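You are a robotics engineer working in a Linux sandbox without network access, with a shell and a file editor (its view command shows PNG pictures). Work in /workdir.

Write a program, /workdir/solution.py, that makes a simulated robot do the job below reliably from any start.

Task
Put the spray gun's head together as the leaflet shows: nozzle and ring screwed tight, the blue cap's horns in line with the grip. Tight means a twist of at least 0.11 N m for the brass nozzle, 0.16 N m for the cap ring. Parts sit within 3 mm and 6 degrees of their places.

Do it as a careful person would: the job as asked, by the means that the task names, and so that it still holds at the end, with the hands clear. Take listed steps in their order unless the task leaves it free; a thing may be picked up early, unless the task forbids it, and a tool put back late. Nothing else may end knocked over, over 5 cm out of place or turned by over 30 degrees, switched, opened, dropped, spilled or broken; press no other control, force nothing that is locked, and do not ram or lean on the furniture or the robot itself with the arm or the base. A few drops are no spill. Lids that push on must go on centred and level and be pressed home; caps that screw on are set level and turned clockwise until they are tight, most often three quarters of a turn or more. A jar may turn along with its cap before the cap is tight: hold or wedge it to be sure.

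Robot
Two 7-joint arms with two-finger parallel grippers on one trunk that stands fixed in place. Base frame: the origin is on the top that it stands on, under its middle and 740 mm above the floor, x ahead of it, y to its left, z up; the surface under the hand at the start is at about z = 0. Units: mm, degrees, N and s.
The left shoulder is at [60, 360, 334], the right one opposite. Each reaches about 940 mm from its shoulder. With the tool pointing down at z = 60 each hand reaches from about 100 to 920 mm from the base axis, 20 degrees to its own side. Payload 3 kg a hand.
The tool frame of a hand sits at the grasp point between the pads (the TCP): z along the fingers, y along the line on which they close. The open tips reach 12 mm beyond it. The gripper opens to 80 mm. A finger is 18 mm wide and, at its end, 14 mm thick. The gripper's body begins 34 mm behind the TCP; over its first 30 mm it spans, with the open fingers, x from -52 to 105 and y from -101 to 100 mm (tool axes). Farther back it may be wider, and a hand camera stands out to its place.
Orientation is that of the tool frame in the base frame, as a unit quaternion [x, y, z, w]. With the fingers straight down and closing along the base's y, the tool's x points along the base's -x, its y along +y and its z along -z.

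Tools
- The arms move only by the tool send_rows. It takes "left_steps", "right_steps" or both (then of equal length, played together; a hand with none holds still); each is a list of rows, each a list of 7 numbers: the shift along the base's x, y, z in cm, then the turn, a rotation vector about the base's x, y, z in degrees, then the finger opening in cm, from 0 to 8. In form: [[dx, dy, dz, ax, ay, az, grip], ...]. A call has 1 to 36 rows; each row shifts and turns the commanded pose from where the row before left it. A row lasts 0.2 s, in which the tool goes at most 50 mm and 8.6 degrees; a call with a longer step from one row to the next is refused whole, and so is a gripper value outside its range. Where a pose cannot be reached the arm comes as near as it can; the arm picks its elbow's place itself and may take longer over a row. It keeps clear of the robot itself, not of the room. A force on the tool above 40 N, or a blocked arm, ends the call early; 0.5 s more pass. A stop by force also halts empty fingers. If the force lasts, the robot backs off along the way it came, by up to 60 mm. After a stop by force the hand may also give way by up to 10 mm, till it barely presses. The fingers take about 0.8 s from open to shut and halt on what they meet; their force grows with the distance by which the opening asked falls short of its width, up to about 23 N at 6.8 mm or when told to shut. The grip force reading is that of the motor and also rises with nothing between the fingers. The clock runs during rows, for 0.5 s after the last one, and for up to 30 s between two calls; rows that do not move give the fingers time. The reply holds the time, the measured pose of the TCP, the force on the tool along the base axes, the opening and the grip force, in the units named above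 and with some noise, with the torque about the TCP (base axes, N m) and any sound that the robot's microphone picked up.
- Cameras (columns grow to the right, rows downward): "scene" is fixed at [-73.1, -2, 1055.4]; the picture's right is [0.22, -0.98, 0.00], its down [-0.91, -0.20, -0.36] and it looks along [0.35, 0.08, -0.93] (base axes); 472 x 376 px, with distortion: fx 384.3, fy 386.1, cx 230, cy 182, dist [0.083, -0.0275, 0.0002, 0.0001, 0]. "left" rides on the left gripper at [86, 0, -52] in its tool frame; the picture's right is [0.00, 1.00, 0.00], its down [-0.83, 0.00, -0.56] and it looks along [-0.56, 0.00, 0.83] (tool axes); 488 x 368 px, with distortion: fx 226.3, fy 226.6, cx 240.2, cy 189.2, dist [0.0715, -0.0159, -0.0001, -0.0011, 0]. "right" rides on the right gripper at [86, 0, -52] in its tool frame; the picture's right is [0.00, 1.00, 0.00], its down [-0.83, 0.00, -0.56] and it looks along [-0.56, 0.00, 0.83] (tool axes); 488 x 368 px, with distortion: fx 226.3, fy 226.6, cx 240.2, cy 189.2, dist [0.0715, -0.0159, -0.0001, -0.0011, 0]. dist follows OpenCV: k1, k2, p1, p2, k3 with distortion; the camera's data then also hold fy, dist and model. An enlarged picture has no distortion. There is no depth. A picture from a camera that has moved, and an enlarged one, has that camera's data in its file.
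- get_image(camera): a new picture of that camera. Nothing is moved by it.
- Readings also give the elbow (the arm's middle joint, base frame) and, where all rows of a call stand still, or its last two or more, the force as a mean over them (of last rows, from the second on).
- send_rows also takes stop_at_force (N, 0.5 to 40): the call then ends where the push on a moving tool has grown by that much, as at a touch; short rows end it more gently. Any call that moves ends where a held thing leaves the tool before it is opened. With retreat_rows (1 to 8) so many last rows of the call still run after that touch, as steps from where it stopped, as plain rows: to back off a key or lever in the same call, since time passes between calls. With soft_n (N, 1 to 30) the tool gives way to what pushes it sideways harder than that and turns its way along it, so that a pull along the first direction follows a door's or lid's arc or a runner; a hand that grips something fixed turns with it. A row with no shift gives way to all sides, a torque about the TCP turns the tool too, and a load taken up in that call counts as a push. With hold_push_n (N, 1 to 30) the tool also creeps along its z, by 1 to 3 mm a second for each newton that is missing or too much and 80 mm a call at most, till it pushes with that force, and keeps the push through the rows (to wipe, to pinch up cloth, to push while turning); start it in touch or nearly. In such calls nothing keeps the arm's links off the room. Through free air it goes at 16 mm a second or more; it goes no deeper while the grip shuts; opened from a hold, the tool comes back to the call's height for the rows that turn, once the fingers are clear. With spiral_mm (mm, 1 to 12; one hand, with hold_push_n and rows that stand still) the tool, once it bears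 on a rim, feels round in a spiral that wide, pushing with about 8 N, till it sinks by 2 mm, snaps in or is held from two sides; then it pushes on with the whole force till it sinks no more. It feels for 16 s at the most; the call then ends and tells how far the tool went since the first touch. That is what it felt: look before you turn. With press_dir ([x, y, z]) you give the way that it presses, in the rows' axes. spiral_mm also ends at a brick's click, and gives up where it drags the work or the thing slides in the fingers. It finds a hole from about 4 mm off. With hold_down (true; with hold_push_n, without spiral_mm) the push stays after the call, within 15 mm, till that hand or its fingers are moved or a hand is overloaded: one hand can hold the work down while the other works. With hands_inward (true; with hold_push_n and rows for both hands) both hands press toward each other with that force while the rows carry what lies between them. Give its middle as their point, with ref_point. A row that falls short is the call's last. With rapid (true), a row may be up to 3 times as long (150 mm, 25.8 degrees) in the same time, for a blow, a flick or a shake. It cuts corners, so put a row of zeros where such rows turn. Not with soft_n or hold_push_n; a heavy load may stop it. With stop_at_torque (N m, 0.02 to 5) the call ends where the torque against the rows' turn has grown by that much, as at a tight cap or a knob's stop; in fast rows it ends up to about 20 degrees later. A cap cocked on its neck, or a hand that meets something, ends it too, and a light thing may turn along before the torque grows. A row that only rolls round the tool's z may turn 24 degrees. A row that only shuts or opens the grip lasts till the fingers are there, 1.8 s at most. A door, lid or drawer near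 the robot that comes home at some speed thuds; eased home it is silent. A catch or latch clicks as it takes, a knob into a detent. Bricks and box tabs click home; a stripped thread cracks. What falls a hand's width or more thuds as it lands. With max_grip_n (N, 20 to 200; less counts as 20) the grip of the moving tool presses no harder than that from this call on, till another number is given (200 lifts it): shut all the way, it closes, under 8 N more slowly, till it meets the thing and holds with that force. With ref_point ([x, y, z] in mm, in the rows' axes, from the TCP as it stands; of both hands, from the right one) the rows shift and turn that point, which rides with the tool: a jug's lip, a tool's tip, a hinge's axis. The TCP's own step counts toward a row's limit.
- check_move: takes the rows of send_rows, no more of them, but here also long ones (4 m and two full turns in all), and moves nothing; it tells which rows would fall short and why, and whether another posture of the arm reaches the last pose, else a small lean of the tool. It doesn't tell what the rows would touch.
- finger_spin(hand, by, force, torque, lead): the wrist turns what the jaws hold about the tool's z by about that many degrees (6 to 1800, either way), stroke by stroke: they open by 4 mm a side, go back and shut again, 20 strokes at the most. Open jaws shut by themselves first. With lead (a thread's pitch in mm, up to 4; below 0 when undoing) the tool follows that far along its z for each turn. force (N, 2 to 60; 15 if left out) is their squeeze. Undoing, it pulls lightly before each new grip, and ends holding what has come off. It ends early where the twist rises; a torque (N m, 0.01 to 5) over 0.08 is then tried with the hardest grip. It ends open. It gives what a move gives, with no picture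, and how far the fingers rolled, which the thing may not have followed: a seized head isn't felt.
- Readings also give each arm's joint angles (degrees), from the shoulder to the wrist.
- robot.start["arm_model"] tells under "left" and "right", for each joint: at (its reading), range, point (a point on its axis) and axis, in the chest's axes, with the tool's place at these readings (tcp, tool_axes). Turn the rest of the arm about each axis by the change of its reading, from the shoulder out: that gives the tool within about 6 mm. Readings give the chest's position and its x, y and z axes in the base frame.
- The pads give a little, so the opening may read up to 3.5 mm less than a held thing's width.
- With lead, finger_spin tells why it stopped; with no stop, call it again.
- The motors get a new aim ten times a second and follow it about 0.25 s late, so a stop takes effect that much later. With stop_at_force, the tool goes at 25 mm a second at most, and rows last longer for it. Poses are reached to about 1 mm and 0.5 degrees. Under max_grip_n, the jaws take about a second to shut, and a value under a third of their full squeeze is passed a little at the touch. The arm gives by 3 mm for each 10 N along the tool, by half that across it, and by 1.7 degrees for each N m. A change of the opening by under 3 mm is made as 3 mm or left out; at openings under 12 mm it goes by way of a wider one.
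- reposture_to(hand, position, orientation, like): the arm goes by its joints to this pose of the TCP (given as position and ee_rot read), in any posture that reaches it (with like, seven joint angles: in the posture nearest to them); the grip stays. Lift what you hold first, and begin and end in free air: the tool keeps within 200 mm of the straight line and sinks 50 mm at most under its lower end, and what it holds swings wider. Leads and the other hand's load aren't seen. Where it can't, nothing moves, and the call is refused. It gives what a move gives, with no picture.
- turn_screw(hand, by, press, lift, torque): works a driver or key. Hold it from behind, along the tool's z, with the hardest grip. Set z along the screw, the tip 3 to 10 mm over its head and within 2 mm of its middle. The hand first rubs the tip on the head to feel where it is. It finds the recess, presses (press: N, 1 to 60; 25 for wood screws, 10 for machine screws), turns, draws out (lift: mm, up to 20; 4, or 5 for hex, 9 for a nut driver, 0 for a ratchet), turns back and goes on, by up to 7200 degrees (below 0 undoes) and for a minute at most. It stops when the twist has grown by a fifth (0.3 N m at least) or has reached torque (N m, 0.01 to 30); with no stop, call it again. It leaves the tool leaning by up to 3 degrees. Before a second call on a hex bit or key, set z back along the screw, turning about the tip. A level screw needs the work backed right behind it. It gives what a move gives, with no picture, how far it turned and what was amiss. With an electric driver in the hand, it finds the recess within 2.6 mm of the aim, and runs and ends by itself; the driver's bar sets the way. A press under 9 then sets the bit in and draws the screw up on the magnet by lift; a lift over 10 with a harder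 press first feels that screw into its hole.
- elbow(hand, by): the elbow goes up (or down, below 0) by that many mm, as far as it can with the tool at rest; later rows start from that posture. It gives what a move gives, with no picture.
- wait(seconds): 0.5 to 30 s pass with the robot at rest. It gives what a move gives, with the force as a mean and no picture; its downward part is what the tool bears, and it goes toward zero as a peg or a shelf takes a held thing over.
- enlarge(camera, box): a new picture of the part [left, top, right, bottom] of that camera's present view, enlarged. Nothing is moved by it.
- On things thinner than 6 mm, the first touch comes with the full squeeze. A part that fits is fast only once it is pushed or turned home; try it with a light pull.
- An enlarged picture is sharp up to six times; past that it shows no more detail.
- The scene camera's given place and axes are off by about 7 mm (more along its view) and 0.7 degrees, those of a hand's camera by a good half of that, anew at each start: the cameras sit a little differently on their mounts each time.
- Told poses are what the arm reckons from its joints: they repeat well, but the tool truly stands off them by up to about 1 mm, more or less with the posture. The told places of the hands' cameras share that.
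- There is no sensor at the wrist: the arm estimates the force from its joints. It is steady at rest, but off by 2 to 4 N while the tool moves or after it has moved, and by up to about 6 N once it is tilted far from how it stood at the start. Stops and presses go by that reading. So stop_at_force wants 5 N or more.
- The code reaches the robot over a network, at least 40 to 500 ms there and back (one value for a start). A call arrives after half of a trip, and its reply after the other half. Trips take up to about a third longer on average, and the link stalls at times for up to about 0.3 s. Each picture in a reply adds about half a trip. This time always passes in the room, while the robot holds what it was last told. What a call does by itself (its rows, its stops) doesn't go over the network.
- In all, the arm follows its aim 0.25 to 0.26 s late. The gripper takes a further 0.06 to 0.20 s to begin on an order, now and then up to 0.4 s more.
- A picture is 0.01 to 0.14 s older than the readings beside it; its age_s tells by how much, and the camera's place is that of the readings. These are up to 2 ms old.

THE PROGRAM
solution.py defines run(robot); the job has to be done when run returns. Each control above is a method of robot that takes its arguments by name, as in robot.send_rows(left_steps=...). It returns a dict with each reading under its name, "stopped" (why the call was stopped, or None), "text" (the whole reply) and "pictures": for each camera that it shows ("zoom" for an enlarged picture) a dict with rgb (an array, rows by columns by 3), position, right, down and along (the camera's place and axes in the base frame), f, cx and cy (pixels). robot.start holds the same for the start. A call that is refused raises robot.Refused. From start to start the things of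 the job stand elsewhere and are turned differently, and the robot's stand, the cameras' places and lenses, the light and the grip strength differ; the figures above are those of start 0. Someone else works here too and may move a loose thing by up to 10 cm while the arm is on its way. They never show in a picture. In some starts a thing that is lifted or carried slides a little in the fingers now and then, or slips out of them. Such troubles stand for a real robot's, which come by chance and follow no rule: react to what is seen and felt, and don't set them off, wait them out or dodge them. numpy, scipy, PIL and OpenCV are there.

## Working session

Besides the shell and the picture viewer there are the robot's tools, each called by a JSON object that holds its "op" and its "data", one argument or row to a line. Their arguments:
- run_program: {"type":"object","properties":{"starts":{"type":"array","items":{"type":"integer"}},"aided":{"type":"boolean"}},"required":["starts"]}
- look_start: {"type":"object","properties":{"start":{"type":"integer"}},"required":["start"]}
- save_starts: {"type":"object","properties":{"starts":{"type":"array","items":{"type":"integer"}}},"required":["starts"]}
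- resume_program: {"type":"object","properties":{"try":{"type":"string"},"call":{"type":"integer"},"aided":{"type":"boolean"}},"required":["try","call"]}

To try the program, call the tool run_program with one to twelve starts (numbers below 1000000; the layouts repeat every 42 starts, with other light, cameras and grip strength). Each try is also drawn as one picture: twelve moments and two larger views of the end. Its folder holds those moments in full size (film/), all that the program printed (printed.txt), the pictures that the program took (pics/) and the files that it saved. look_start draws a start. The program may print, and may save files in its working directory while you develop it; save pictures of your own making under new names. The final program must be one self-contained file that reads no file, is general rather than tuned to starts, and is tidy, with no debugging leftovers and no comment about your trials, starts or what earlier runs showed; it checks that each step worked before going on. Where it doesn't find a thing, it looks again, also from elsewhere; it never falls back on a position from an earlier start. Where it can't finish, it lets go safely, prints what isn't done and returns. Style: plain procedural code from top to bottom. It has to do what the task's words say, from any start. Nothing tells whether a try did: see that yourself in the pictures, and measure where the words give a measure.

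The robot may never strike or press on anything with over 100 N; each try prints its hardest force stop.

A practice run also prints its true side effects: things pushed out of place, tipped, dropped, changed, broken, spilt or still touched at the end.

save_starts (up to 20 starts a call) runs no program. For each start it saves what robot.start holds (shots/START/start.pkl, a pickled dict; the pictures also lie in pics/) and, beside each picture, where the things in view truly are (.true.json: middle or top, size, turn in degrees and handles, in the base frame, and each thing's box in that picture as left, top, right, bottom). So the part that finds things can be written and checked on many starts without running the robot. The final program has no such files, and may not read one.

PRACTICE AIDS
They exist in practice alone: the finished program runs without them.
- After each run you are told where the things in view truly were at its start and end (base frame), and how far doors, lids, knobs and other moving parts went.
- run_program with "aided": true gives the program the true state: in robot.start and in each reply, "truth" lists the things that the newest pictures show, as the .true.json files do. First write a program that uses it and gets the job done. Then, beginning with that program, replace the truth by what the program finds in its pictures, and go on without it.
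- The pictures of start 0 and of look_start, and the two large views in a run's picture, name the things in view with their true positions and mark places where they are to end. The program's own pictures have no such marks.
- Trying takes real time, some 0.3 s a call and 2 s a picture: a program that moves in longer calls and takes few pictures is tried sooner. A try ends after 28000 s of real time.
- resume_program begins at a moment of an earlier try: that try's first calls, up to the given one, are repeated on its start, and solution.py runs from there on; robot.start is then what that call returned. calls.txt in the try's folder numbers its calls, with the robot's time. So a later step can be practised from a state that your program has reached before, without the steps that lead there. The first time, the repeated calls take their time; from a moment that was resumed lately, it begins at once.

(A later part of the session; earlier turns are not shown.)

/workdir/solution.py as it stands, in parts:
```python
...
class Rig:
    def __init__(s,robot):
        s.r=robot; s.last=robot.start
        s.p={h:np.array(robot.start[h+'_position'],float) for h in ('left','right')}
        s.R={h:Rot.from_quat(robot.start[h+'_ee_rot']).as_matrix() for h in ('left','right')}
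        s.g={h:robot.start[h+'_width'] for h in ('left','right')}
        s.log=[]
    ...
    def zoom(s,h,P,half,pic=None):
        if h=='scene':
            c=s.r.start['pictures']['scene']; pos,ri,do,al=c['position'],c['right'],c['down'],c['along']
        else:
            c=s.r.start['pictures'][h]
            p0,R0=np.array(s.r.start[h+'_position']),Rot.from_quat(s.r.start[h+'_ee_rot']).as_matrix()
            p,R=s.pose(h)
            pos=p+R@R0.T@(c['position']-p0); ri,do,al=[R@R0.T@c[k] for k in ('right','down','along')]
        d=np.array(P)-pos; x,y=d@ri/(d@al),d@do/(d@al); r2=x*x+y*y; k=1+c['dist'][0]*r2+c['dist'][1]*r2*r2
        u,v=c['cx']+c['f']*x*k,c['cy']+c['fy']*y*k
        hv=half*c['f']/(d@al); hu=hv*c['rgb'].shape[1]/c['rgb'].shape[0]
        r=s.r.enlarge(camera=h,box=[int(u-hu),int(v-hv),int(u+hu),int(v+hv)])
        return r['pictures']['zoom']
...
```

View /workdir/pics/m3.png

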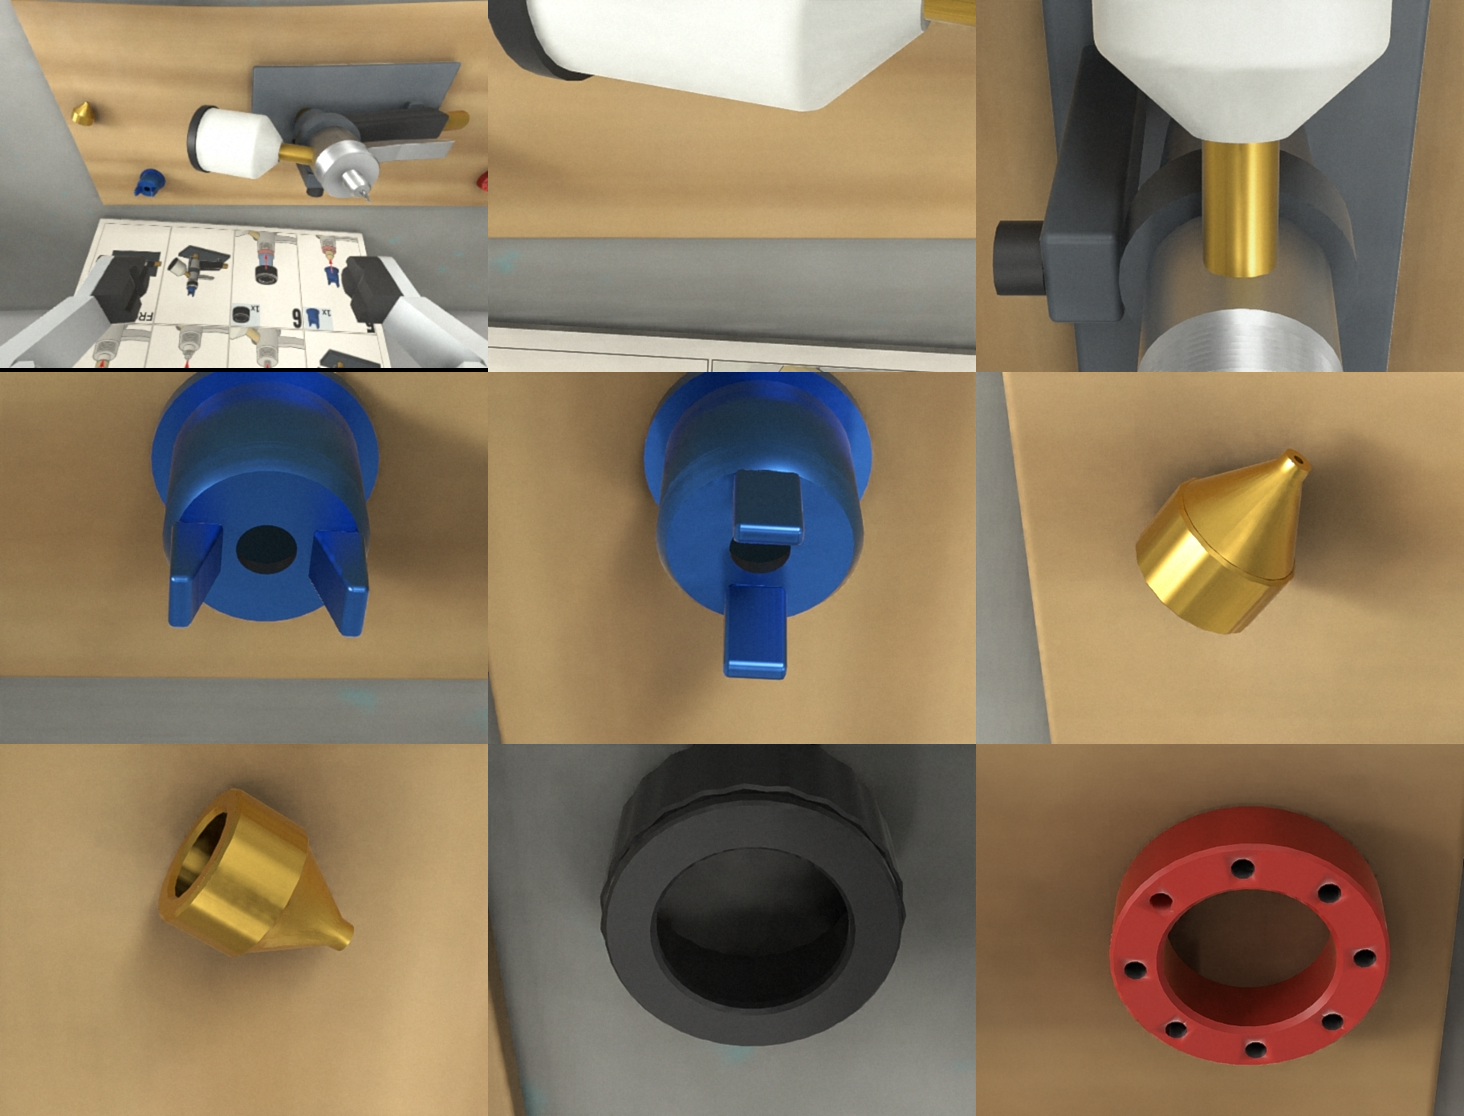

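```bash
cd /workdir; cat > base0.py <<'E'
import numpy as np, json, pickle
from scipy.spatial.transform import Rotation as Rot
DOWN=np.array([[-1.,0,0],[0,1,0],[0,0,-1]])
def rz(a): return Rot.from_euler('z',a,degrees=True).as_matrix()
def ry(a): return Rot.from_euler('y',a,degrees=True).as_matrix()
def rx(a): return Rot.from_euler('x',a,degrees=True).as_matrix()
class Rig:
    def __init__(s,robot):
        s.r=robot; s.last=robot.start
        s.g={h:robot.start[h+'_width'] for h in ('left','right')}
        s.log=[]
    def pose(s,h):
        return np.array(s.last[h+'_position'],float),Rot.from_quat(s.last[h+'_ee_rot']).as_matrix()
    def rep(s,h,tag=''):
        r=s.last
        ex=[l for l in r['text'].split('\n') if not l.startswith(('t:','left_','right_','chest','left joints','right joints'))]
        print(tag,'t',r['t'],h,r[h+'_position'],'F',r[h+'_contact_force'],'T',r[h+'_wrist_torque'],'w',r[h+'_width'],r[h+'_finger_force'],'q',r[h+'_joint angles'],r['stopped'],ex)
    def move(s,h,p,R=None,g=None,step=40,ang=8,**kw):
        p0,R0=s.pose(h)
        if R is None: R=R0
        if g is not None: s.g[h]=g
        d=np.array(p,float)-p0; w=Rot.from_matrix(R@R0.T).as_rotvec(degrees=True)
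        n=max(1,int(np.ceil(max(np.linalg.norm(d)/step,np.linalg.norm(w)/ang))))
        rows=[list(d/n/10)+list(w/n)+[min(8,s.g[h]/10)]]*n
        for i in range(0,n,36):
            s.last=s.r.send_rows(**{h+'_steps':rows[i:i+36]},**kw)
        if s.last['stopped'] or 'reach' in s.last['text']: s.rep(h,'!!')
        return s.last
    def grip(s,h,g,**kw):
        s.g[h]=g
        s.last=s.r.send_rows(**{h+'_steps':[[0,0,0,0,0,0,g/10]]},**kw)
        return s.last
    def wait(s,t=0.5):
        s.last=s.r.wait(seconds=t); return s.last
    def keep(s,h,pic,tag):
        s.log.append(dict(tag=tag,hand=h,pic=pic,state={k:v for k,v in s.last.items() if k not in('pictures','text')}))
        return pic
    def save(s):
        pickle.dump(s.log,open('log.pkl','wb'))
    def shot(s,h,tag=''):
        return s.keep(h,s.r.get_image(camera=h)['pictures'][h],tag)
    def zoom(s,h,P,half,tag=''):
        c=s.c0[h] if hasattr(s,'c0') else None
        if c is None:
            s.c0={k:s.r.start['pictures'][k] if k in s.r.start['pictures'] else s.r.get_image(camera=k)['pictures'][k] for k in ('scene','left','right')}
            c=s.c0[h]
        if h=='scene':
            pos,ri,do,al=c['position'],c['right'],c['down'],c['along']
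        else:
            p,R=s.pose(h)
            pos=p+R@np.array([86,0,-52.]); ri,do,al=R@[0,1,0],R@[-.8265,0,-.563],R@[-.563,0,.8265]
        d=np.array(P)-pos; x,y=d@ri/(d@al),d@do/(d@al); r2=x*x+y*y; k=1+c['dist'][0]*r2+c['dist'][1]*r2*r2
        u,v=c['cx']+c['f']*x*k,c['cy']+c['fy']*y*k
        H,W=c['rgb'].shape[:2]
        hv=min(H/2,half*c['f']/(d@al)); hu=hv*W/H
        u=np.clip(u,hu,W-hu); v=np.clip(v,hv,H-hv)
        r=s.r.enlarge(camera=h,box=[int(u-hu),int(v-hv),int(u+hu),int(v+hv)])
        return s.keep(h,r['pictures']['zoom'],tag)
def tilted(yaw,tilt):
    # tilt>0: camera side goes down
    return rz(yaw)@DOWN@ry(-tilt)
E
cat base0.py > solution.py; cat >> solution.py <<'E'
def run(robot):
    g=Rig(robot)
    S=np.array([260,100,165.])
    # left hand seen by right camera
    g.move('left',[400,150,400],DOWN)
    R=tilted(90,56)
    g.move('right',np.array([400,-120,450.])-R@[86,0,-52],R); g.rep('right'); g.wait()
    g.shot('right','hand_side'); g.zoom('right',[400,150,460],110,'hand_side')
    g.move('left',[400,150,400],rz(90)@DOWN); g.wait()
    g.zoom('right',[400,150,460],110,'hand_front')
    g.zoom('right',[400,150,415],50,'hand_front')
    g.grip('left',20); g.wait()
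    g.zoom('right',[400,150,415],32,'hand_front20')
    g.move('left',[400,150,400],DOWN); g.wait()
    g.zoom('right',[400,150,415],32,'hand_side20')
    g.move('left',[400,150,400],tilted(-90,-56)); g.wait()
    g.zoom('right',[400,150,400],80,'hand_under')
    g.move('left',[450,400,420],DOWN,g=80)
    R=tilted(170,50)
    g.move('right',[400,-120,400],tilted(120,50))
    g.move('right',np.array([450,-50,450.])-R@[86,0,-52],R); g.rep('right'); g.wait()
    g.shot('right','mast')
    g.move('right',[300,-100,330],tilted(90,0))
    R=tilted(90,45)
    g.move('right',np.array([260,-150,170.])-R@[86,0,-52],R); g.rep('right'); g.wait()
    g.zoom('right',[260,100,100],110,'gun_cup')
    R=tilted(50,45)
    g.move('right',np.array([130,-60,160.])-R@[86,0,-52],R); g.rep('right'); g.wait()
    g.zoom('right',[260,100,100],110,'gun_diag')
    g.zoom('right',[260,100,150],32,'head_side')
    g.move('right',S+[0,0,100],rz(45)@DOWN)
    for yaw in (0,90,180,-90+360):
        g.move('right',S+[0,0,60],rz(yaw)@DOWN); g.wait(); g.rep('right')
        g.zoom('right',S+[0,0,-8],30,'head')
        g.shot('right','gun')
    g.save()
E
```

```text
(no output)
```

{"op": "run_program", "data": {
  "starts": [0],
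  "aided": true
}}

```text
start 0: the program ran to its end; ended at 61 s after 48 calls; force stops 0; side effects: none; picture: runs/007_start0/film.png
truly, at the start (base frame, mm): nozzle seal middle [126.0, 202.0, 5.0], turned 111.0 degrees; air baffle middle [347.0, 354.0, 14.0], turned -132.0 degrees; air cap middle [349.0, -98.0, 27.0], turned -94.0 degrees; brass nozzle middle [257.0, -148.0, 18.0], turned -125.0 degrees; cap ring middle [121.0, -20.0, 11.0], turned 41.0 degrees; spray gun leaflet middle [537.0, 7.0, 133.0], turned -94.0 degrees
truly, at the end (base frame, mm): nozzle seal middle [126.0, 202.0, 5.0], turned 111.0 degrees; air baffle middle [347.0, 354.0, 14.0], turned -132.0 degrees; air cap middle [349.0, -98.0, 27.0], turned -94.0 degrees; brass nozzle middle [257.0, -148.0, 18.0], turned -125.0 degrees; cap ring middle [121.0, -20.0, 11.0], turned 41.0 degrees; spray gun middle [260.0, 113.0, 93.0], turned -90.0 degrees; spray gun work board middle [280.0, 100.0, 5.0], turned -90.0 degrees; spray gun leaflet middle [537.0, 7.0, 133.0], turned -94.0 degrees
 t 4.8 right [399.7, -29.6, 492.6] F [0.3, 0.4, -0.6] T [0.2, 0.02, -0.18] w 80.2 0.0 q [51.8, -33.1, -15.4, 140.7, 51.3, 45.4, -82.8] None []
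!! t 21.0 left [399.8, 149.8, 400.2] F [-1.1, 0.8, 1.6] T [-0.1, -0.21, -0.24] w 20.5 0.0 q [21.5, -6.9, 20.9, 116.3, -20.0, 105.4, -18.7] None ['left hand out of reach, approached as far as the arm can: row 10 (row 10: the arm would meet the other arm; short by 0.0 mm and 6.0 degrees)']
 t 28.5 right [356.8, -33.2, 483.1] F [0.5, -0.4, 1.4] T [0.08, -0.01, -0.33] w 80.2 0.1 q [65.0, -1.1, -33.5, 101.3, 33.7, 116.4, -133.2] None []
 t 35.4 right [260.3, -52.8, 194.3] F [0.3, -0.9, -0.2] T [0.07, -0.13, -0.21] w 80.2 0.0 q [107.5, -30.9, -52.2, 163.5, 112.0, 2.7, -150.2] None []
 t 39.3 right [192.6, 14.3, 183.8] F [1.1, 0.0, -0.3] T [0.21, 0.24, -0.08] w 80.2 0.1 q [2.5, -33.2, 86.8, 152.4, 163.0, 4.1, -113.7] None []
 t 46.9 right [259.8, 100.2, 224.7] F [-0.3, 1.9, 1.7] T [0.05, -0.07, 0.04] w 80.2 0.1 q [-27.0, -40.3, 89.2, 131.5, 48.2, 60.1, 32.7] None []
 t 51.5 right [260.1, 100.3, 224.6] F [-0.6, 0.8, -0.7] T [-0.13, -0.04, -0.08] w 80.2 0.0 q [-27.0, -19.8, 92.5, 133.6, 26.5, 48.8, -42.5] None []
 t 56.2 right [260.1, 100.2, 224.8] F [-0.7, 1.3, -0.1] T [-0.14, 0.0, 0.07] w 80.2 0.0 q [-35.8, -3.6, 102.2, 134.8, 5.0, 44.6, -117.2] None []
 t 60.8 right [260.3, 99.9, 224.9] F [-0.4, 0.0, 0.8] T [0.2, -0.06, 0.15] w 80.2 0.1 q [-40.5, -2.1, 106.9, 135.1, 3.0, 44.2, -206.0] None []
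```

```bash
cd /workdir; ls runs/007_start0; cat > dv.py <<'E'
import pickle, numpy as np, cv2
from PIL import Image
def load(run): return pickle.load(open(f'runs/{run}/log.pkl','rb'))
def proj(pic,P):
    d=np.asarray(P,float)-pic['position']; z=d@pic['along']; x=d@pic['right']/z; y=d@pic['down']/z
    k=1
    if 'dist' in pic: r2=x*x+y*y; k=1+pic['dist'][0]*r2+pic['dist'][1]*r2*r2
    return np.stack([pic['cx']+pic['f']*x*k,pic['cy']+pic.get('fy',pic['f'])*y*k],-1)
def grid(im,pic,o,a,b,ra,rb,step,s=1):
    for i in np.arange(ra[0],ra[1]+1,step):
        p=proj(pic,[o+a*i+b*t for t in np.linspace(rb[0],rb[1],20)])*s
        cv2.polylines(im,[np.int32(p*16)],False,(255,0,0) if i==0 else (0,160,255),1,cv2.LINE_AA,4)
    for j in np.arange(rb[0],rb[1]+1,step):
        p=proj(pic,[o+a*t+b*j for t in np.linspace(ra[0],ra[1],20)])*s
        cv2.polylines(im,[np.int32(p*16)],False,(255,0,0) if j==0 else (0,160,255),1,cv2.LINE_AA,4)
def sheet(ims,out,cols=3):
    h=max(i.shape[0] for i in ims); w=max(i.shape[1] for i in ims)
    W=np.zeros((h*((len(ims)+cols-1)//cols),w*cols,3),np.uint8)
    for k,i in enumerate(ims): W[h*(k//cols):h*(k//cols)+i.shape[0],w*(k%cols):w*(k%cols)+i.shape[1]]=i
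    Image.fromarray(W).save(out)
E
python3 - <<'E'
from dv import *
L=load('007_start0')
print([l['tag'] for l in L])
ims=[]
X,Y,Z=np.eye(3)
for l in L[1:11]:
    im=l['pic']['rgb'].copy()
    if l['tag'].startswith('hand') and l['tag']!='hand_under':
        f=l['pic']['f']; st=20 if f<700 else 10
        im2=im.copy(); grid(im2,l['pic'],np.array([400,150,400.]),X,Z,(-140,140),(-20,200),st); im=cv2.addWeighted(im,.7,im2,.3,0)
    ims.append(im)
sheet(ims[:9],'pics/m3.png')
sheet([l['pic']['rgb'] for l in L[10:]][:9],'pics/m4.png')
E
```

```text
calls.txt
film
film.png
log.pkl
pics
printed.txt
solution.py
['hand_side', 'hand_side', 'hand_front', 'hand_front', 'hand_front20', 'hand_side20', 'hand_under', 'mast', 'gun_cup', 'gun_diag', 'head_side', 'head', 'gun', 'head', 'gun', 'head', 'gun', 'head', 'gun']
```

View /workdir/pics/m3.png

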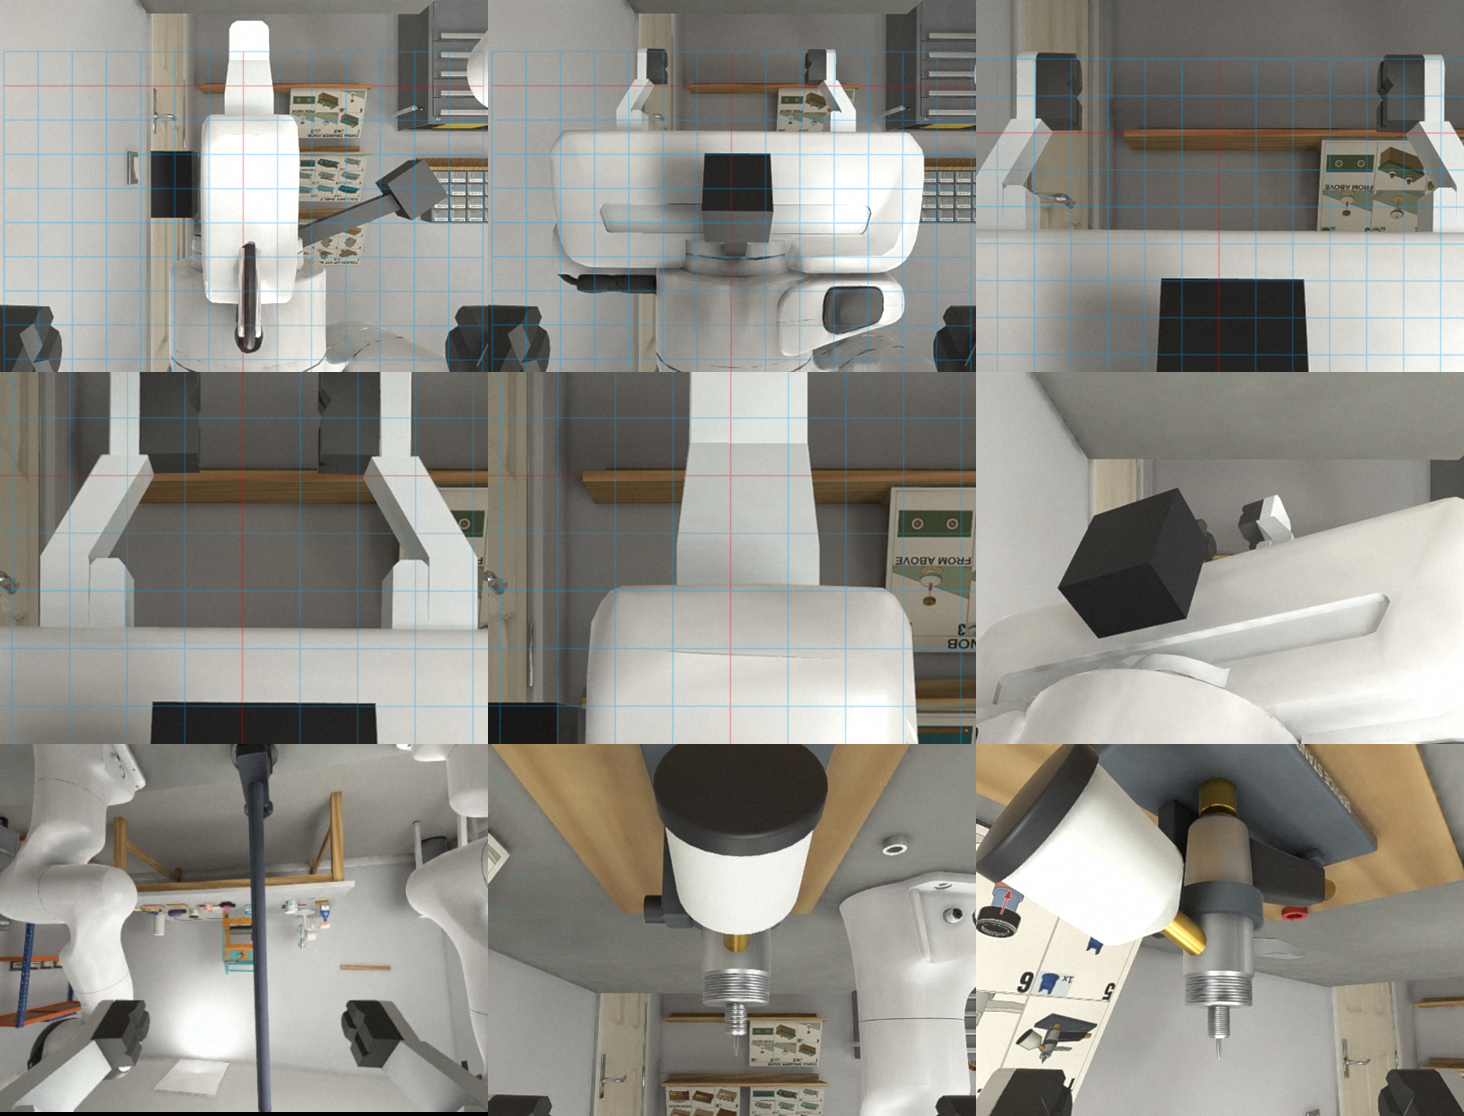

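View /workdir/pics/m4.png

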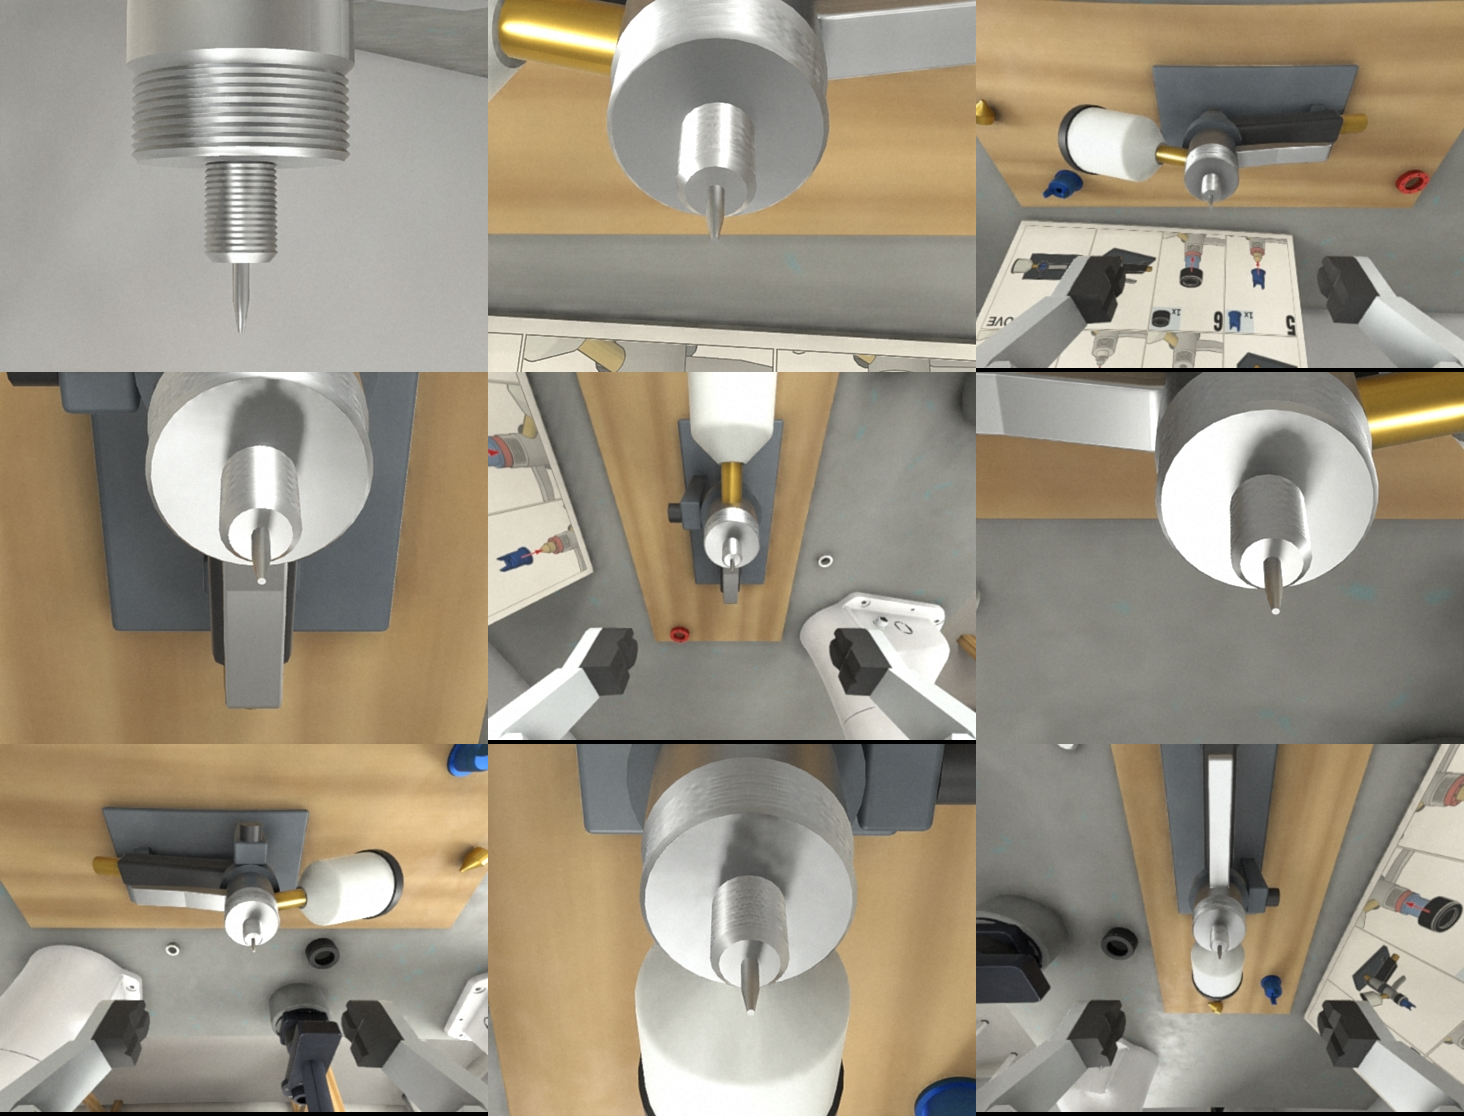

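```bash
cd /workdir; cat >> dv.py <<'E'
def ray(pic,uv):
    x=(uv[0]-pic['cx'])/pic['f']; y=(uv[1]-pic['cy'])/pic.get('fy',pic['f'])
    if 'dist' in pic:
        x0,y0=x,y
        for _ in range(10):
            r2=x*x+y*y;k=1+pic['dist'][0]*r2+pic['dist'][1]*r2*r2; x,y=x0/k,y0/k
    return pic['along']+x*pic['right']+y*pic['down']
def onplane(pic,uv,ax,val):
    d=ray(pic,uv); return (pic['position']+d*(val-pic['position'][ax])/d[ax]).round(1)
def line(im,pic,a,b,c=(255,0,255),s=1):
    P=np.linspace(a,b,12)
    if ((P-pic['position'])@pic['along']).min()<5: return
    p=(proj(pic,P)+.5)*s-.5
    if abs(p).max()<1e4: cv2.polylines(im,[np.int32(p*16)],False,c,1,cv2.LINE_AA,4)
def box(im,pic,lo,hi,c=(255,0,255),s=1):
    import itertools
    V=list(itertools.product(*zip(lo,hi)))
    for a in V:
        for b in V:
            if a<b and sum(x!=y for x,y in zip(a,b))==1: line(im,pic,np.array(a,float),np.array(b,float),c,s)
def circ(im,pic,c0,ax,r,c=(0,255,0),s=1):
    ax=np.array(ax,float);ax/=np.linalg.norm(ax); u=np.cross(ax,[.3,.5,.8]);u/=np.linalg.norm(u);v=np.cross(ax,u)
    t=np.linspace(0,2*np.pi,48); P=np.array(c0)+r*(np.outer(np.cos(t),u)+np.outer(np.sin(t),v))
    if ((P-pic['position'])@pic['along']).min()<5: return
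    p=(proj(pic,P)+.5)*s-.5
    if abs(p).max()<1e4: cv2.polylines(im,[np.int32(p*16)],False,c,1,cv2.LINE_AA,4)
def tri(obs):
    A=np.zeros((3,3));b=np.zeros(3)
    for pic,uv in obs:
        d=ray(pic,uv);d/=np.linalg.norm(d);M=np.eye(3)-np.outer(d,d);A+=M;b+=M@pic['position']
    return np.linalg.solve(A,b).round(1)
E
python3 - <<'E'
from dv import *
L=load('007_start0'); P=[l['pic'] for l in L]
def uv(x,y): return (x%488,y%372)
print('tip',tri([(P[11],uv(716,238)),(P[13],uv(261,581)),(P[15],uv(1276,611)),(P[17],uv(751,1012))]))
for i,p in ((11,(716,238)),(13,(261,581)),(15,(1276,611)),(17,(751,1012))): print(onplane(P[i],uv(*p),2,176))
print('stand',[onplane(P[12],uv(*p),2,19) for p in ((1154,67),(1357,66))],[onplane(P[16],uv(*p),2,19) for p in ((103,810),(307,812))])
print('trigger end',tri([(P[12],uv(1332,153)),(P[16],uv(131,893)),(P[14],uv(731,602)),(P[18],uv(1221,758))]))
print('handle brass end',tri([(P[12],uv(1367,122)),(P[16],uv(93,865))]))
print('handle end',tri([(P[12],uv(1338,128)),(P[16],uv(122,868)),(P[13],uv(252,664))]))
print('knob',tri([(P[14],uv(668,513)),(P[18],uv(1280,897)),(P[8],uv(645,909))]))
print('cup lid',tri([(P[8],uv(741,792)),(P[12],uv(1068,137)),(P[16],uv(393,876))]))
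print('cup neck',tri([(P[9],uv(1168,920)),(P[12],uv(1157,155)),(P[16],uv(305,897))]))
print('mast plate',tri([(P[16],uv(300,1024)),(P[18],uv(1030,957))]),tri([(P[16],uv(336,1024)),(P[18],uv(1048,1001))]))
print('mast foot',[onplane(P[18],uv(*p),2,0) for p in ((1062,925),(1020,897))],[onplane(P[16],uv(*p),2,0) for p in ((298,984),(270,1000),(328,1000))])
print('mast',[onplane(P[7],uv(*p),0,0) for p in ((252,900),(267,900),(254,1100),(269,1100),(238,760),(272,760),(255,815))])
print('left foot',[onplane(P[14],uv(*p),2,0) for p in ((850,593),(941,603),(815,610))])
print('leaflet bottom',[onplane(P[12],uv(*p),2,0) for p in ((1022,222),(1292,235))])
import pickle
s=pickle.load(open('shots/0/start.pkl','rb'))['pictures']
print('leaflet top',tri([(s['scene'],(374,70)),(s['right'],(135,154))]),tri([(s['scene'],(209,32)),(s['left'],(170,249))]))
print('leaflet bot',onplane(s['scene'],(199,131),2,0),onplane(s['scene'],(336,168),2,0),onplane(s['left'],(194,92),2,0))
E
```

```text
tip [259.8  94.9 169.3]
[254.2  97.9 176. ]
[257.3  89.7 176. ]
[265.1  92.6 176. ]
[262.2 100.6 176. ]
stand [array([202.7,  38.9,  19. ]), array([202.9, 238.1,  19. ])] [array([316.3, 234.4,  19. ]), array([316.3,  33.8,  19. ])]
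trigger end [260.2 197.4  90.8]
handle brass end [259.8 271.2  11.7]
handle end [259.9 232.6  29.4]
knob [313.9  95.8  86.9]
cup lid [260.6 -29.2  84.7]
cup neck [258.9  51.  103.7]
mast plate [49.7 13.7 73.4] [ 67.4 -30.9  91.5]
mast foot [array([44.3, 12. ,  0. ]), array([ 8.6, 54. ,  0. ])] [array([51.7, -0.2,  0. ]), array([ 9.9, 45.1,  0. ]), array([ 11.2, -59.8,   0. ])]
mast [array([  0. ,   5. , 335.2]), array([  0. , -25.4, 336.7]), array([  0. ,   5.2, 707.3]), array([  0. , -21.9, 704.6]), array([ 0. , 33.2, 32.1]), array([  0. , -38.3,  44. ]), array([  0. ,  -2.4, 156.2])]
left foot [array([ 65.6, 262.3,   0. ]), array([-79.8, 281.5,   0. ]), array([112.2, 301.2,   0. ])]
leaflet bottom [array([ 425.1, -204. ,    0. ]), array([455.4, 229.7,   0. ])]
leaflet top [ 565.  -206.4  279.6] [628.4 209.5 245.1]
leaflet bot [466.7 215.6   0. ] [ 434.2 -211.7    0. ] [457.  224.4   0. ]
```

```bash
cd /workdir; python3 - <<'E'
import pickle,numpy as np
from scipy.spatial.transform import Rotation as Rot
from PIL import Image
W=Image.new('RGB',(315*6,251*5))
for k,i in enumerate(range(12,42)):
    W.paste(Image.fromarray(pickle.load(open(f'shots/{i}/start.pkl','rb'))['pictures']['scene']['rgb']).resize((315,251),Image.LANCZOS),(315*(k%6),251*(k//6)))
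W.save('pics/m1.png')
for i in list(range(0,46,3))+[1,43]:
    s=pickle.load(open(f'shots/{i}/start.pkl','rb'))
    o=[]
    for h in ('left','right'):
        R=Rot.from_quat(s[h+'_ee_rot']).as_matrix(); p=np.array(s[h+'_position']); c=s['pictures'][h]
        o.append((p.round().tolist(),(R.T@(c['position']-p)).round(1).tolist(),(R.T@c['along']).round(3).tolist(),c['f'],c['rgb'].shape[:2]))
    c=s['pictures']['scene']
    print(i,o[0],o[1][0],o[1][3],c['position'],c['f'],c['rgb'].shape[:2],s['chest position'])
E
```

```text
0 ([447.0, 314.0, 427.0], [86.5, 0.8, -51.5], [-0.563, 0.001, 0.826], 226.3, (368, 488)) [572.0, -122.0, 386.0] 226.3 [ -73.1   -2.  1055.4] 384.3 (376, 472) [0.2, 0.1, 334.0]
3 ([476.0, 196.0, 377.0], [87.0, -0.6, -51.7], [-0.563, 0.0, 0.826], 226.3, (368, 488)) [553.0, -223.0, 427.0] 226.3 [-100.     4.6  880.5] 232.6 (376, 472) [-0.0, 0.0, 334.0]
6 ([526.0, 306.0, 400.0], [86.4, -0.9, -51.9], [-0.563, -0.0, 0.826], 226.3, (368, 488)) [589.0, -186.0, 411.0] 226.3 [ -86.5    6.1 1071.7] 403.8 (376, 472) [-0.1, 0.0, 333.9]
9 ([543.0, 221.0, 372.0], [84.7, -0.9, -48.3], [-0.562, 0.0, 0.827], 226.3, (368, 488)) [555.0, -246.0, 360.0] 226.3 [ -35.1   21.3 1010.5] 371.2 (376, 472) [0.1, -0.1, 333.9]
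12 ([597.0, 332.0, 429.0], [86.0, -0.9, -51.4], [-0.562, 0.0, 0.827], 226.3, (368, 488)) [533.0, -169.0, 368.0] 226.3 [-97.6   4.2 882.3] 199.7 (376, 472) [0.1, -0.2, 333.9]
15 ([541.0, 235.0, 410.0], [86.4, -0.6, -51.6], [-0.563, -0.0, 0.826], 226.3, (368, 488)) [482.0, -198.0, 410.0] 226.3 [   6.    -7.  1061.4] 507.2 (376, 472) [0.0, 0.1, 333.8]
18 ([450.0, 338.0, 331.0], [85.9, 1.0, -51.6], [-0.563, -0.0, 0.827], 226.3, (368, 488)) [480.0, -75.0, 402.0] 226.3 [ -73.5  -33.5 1009.3] 472.1 (376, 472) [-0.2, -0.1, 334.0]
21 ([500.0, 487.0, 355.0], [86.0, -1.3, -51.5], [-0.562, -0.001, 0.827], 226.3, (368, 488)) [521.0, -12.0, 376.0] 226.3 [  21.9  -73.5 1026.4] 288.5 (376, 472) [-0.1, -0.1, 334.0]
24 ([483.0, -44.0, 390.0], [87.4, -0.3, -51.7], [-0.562, 0.0, 0.827], 226.3, (368, 488)) [362.0, -394.0, 335.0] 226.3 [-276.   283.5 1189.2] 507.9 (376, 472) [-0.1, 0.1, 333.9]
27 ([387.0, 400.0, 405.0], [85.7, 0.3, -51.8], [-0.563, 0.001, 0.826], 226.3, (368, 488)) [485.0, 5.0, 334.0] 226.3 [-38.3 289.8 989.9] 388.6 (376, 472) [0.0, 0.2, 333.9]
30 ([516.0, 92.0, 349.0], [85.6, 0.0, -51.7], [-0.564, -0.0, 0.826], 226.3, (368, 488)) [565.0, -345.0, 390.0] 226.3 [  71.8  -55.6 1107.5] 399.2 (376, 472) [0.1, 0.2, 334.0]
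33 ([417.0, 354.0, 397.0], [85.8, 0.9, -51.5], [-0.562, 0.002, 0.827], 226.3, (368, 488)) [680.0, -43.0, 333.0] 226.3 [  27.    65.7 1016.6] 349.1 (376, 472) [0.1, -0.2, 334.0]
36 ([480.0, 73.0, 405.0], [86.9, 0.3, -51.6], [-0.563, 0.002, 0.827], 226.3, (368, 488)) [464.0, -333.0, 405.0] 226.3 [ -91.8 -144.3  998.5] 503.1 (376, 472) [0.0, 0.1, 333.8]
39 ([567.0, 53.0, 356.0], [85.7, 0.2, -52.0], [-0.562, -0.001, 0.827], 226.3, (368, 488)) [441.0, -410.0, 358.0] 226.3 [ 93.3 627.  573.2] 507.9 (376, 472) [0.0, -0.0, 333.8]
42 ([480.0, 412.0, 345.0], [87.1, 0.2, -51.4], [-0.562, 0.0, 0.827], 226.3, (368, 488)) [481.0, -61.0, 417.0] 226.3 [-214.1  169.  1385.3] 507.9 (376, 472) [0.1, 0.0, 334.0]
45 ([528.0, 203.0, 395.0], [86.8, 1.0, -51.7], [-0.562, -0.001, 0.827], 226.3, (368, 488)) [516.0, -222.0, 425.0] 226.3 [  15.1 -192.9 1044.4] 404.4 (376, 472) [-0.1, 0.1, 334.2]
1 ([551.0, 155.0, 394.0], [87.0, -1.0, -51.7], [-0.562, -0.001, 0.827], 226.3, (368, 488)) [553.0, -246.0, 433.0] 226.3 [-169.3 -148.  1389.3] 507.9 (376, 472) [0.3, -0.1, 334.0]
43 ([545.0, 220.0, 400.0], [87.3, -0.3, -52.0], [-0.563, -0.002, 0.827], 226.3, (368, 488)) [510.0, -320.0, 348.0] 226.3 [ -32.9  -71.4 1059.1] 349.6 (376, 472) [0.0, -0.0, 334.1]
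```

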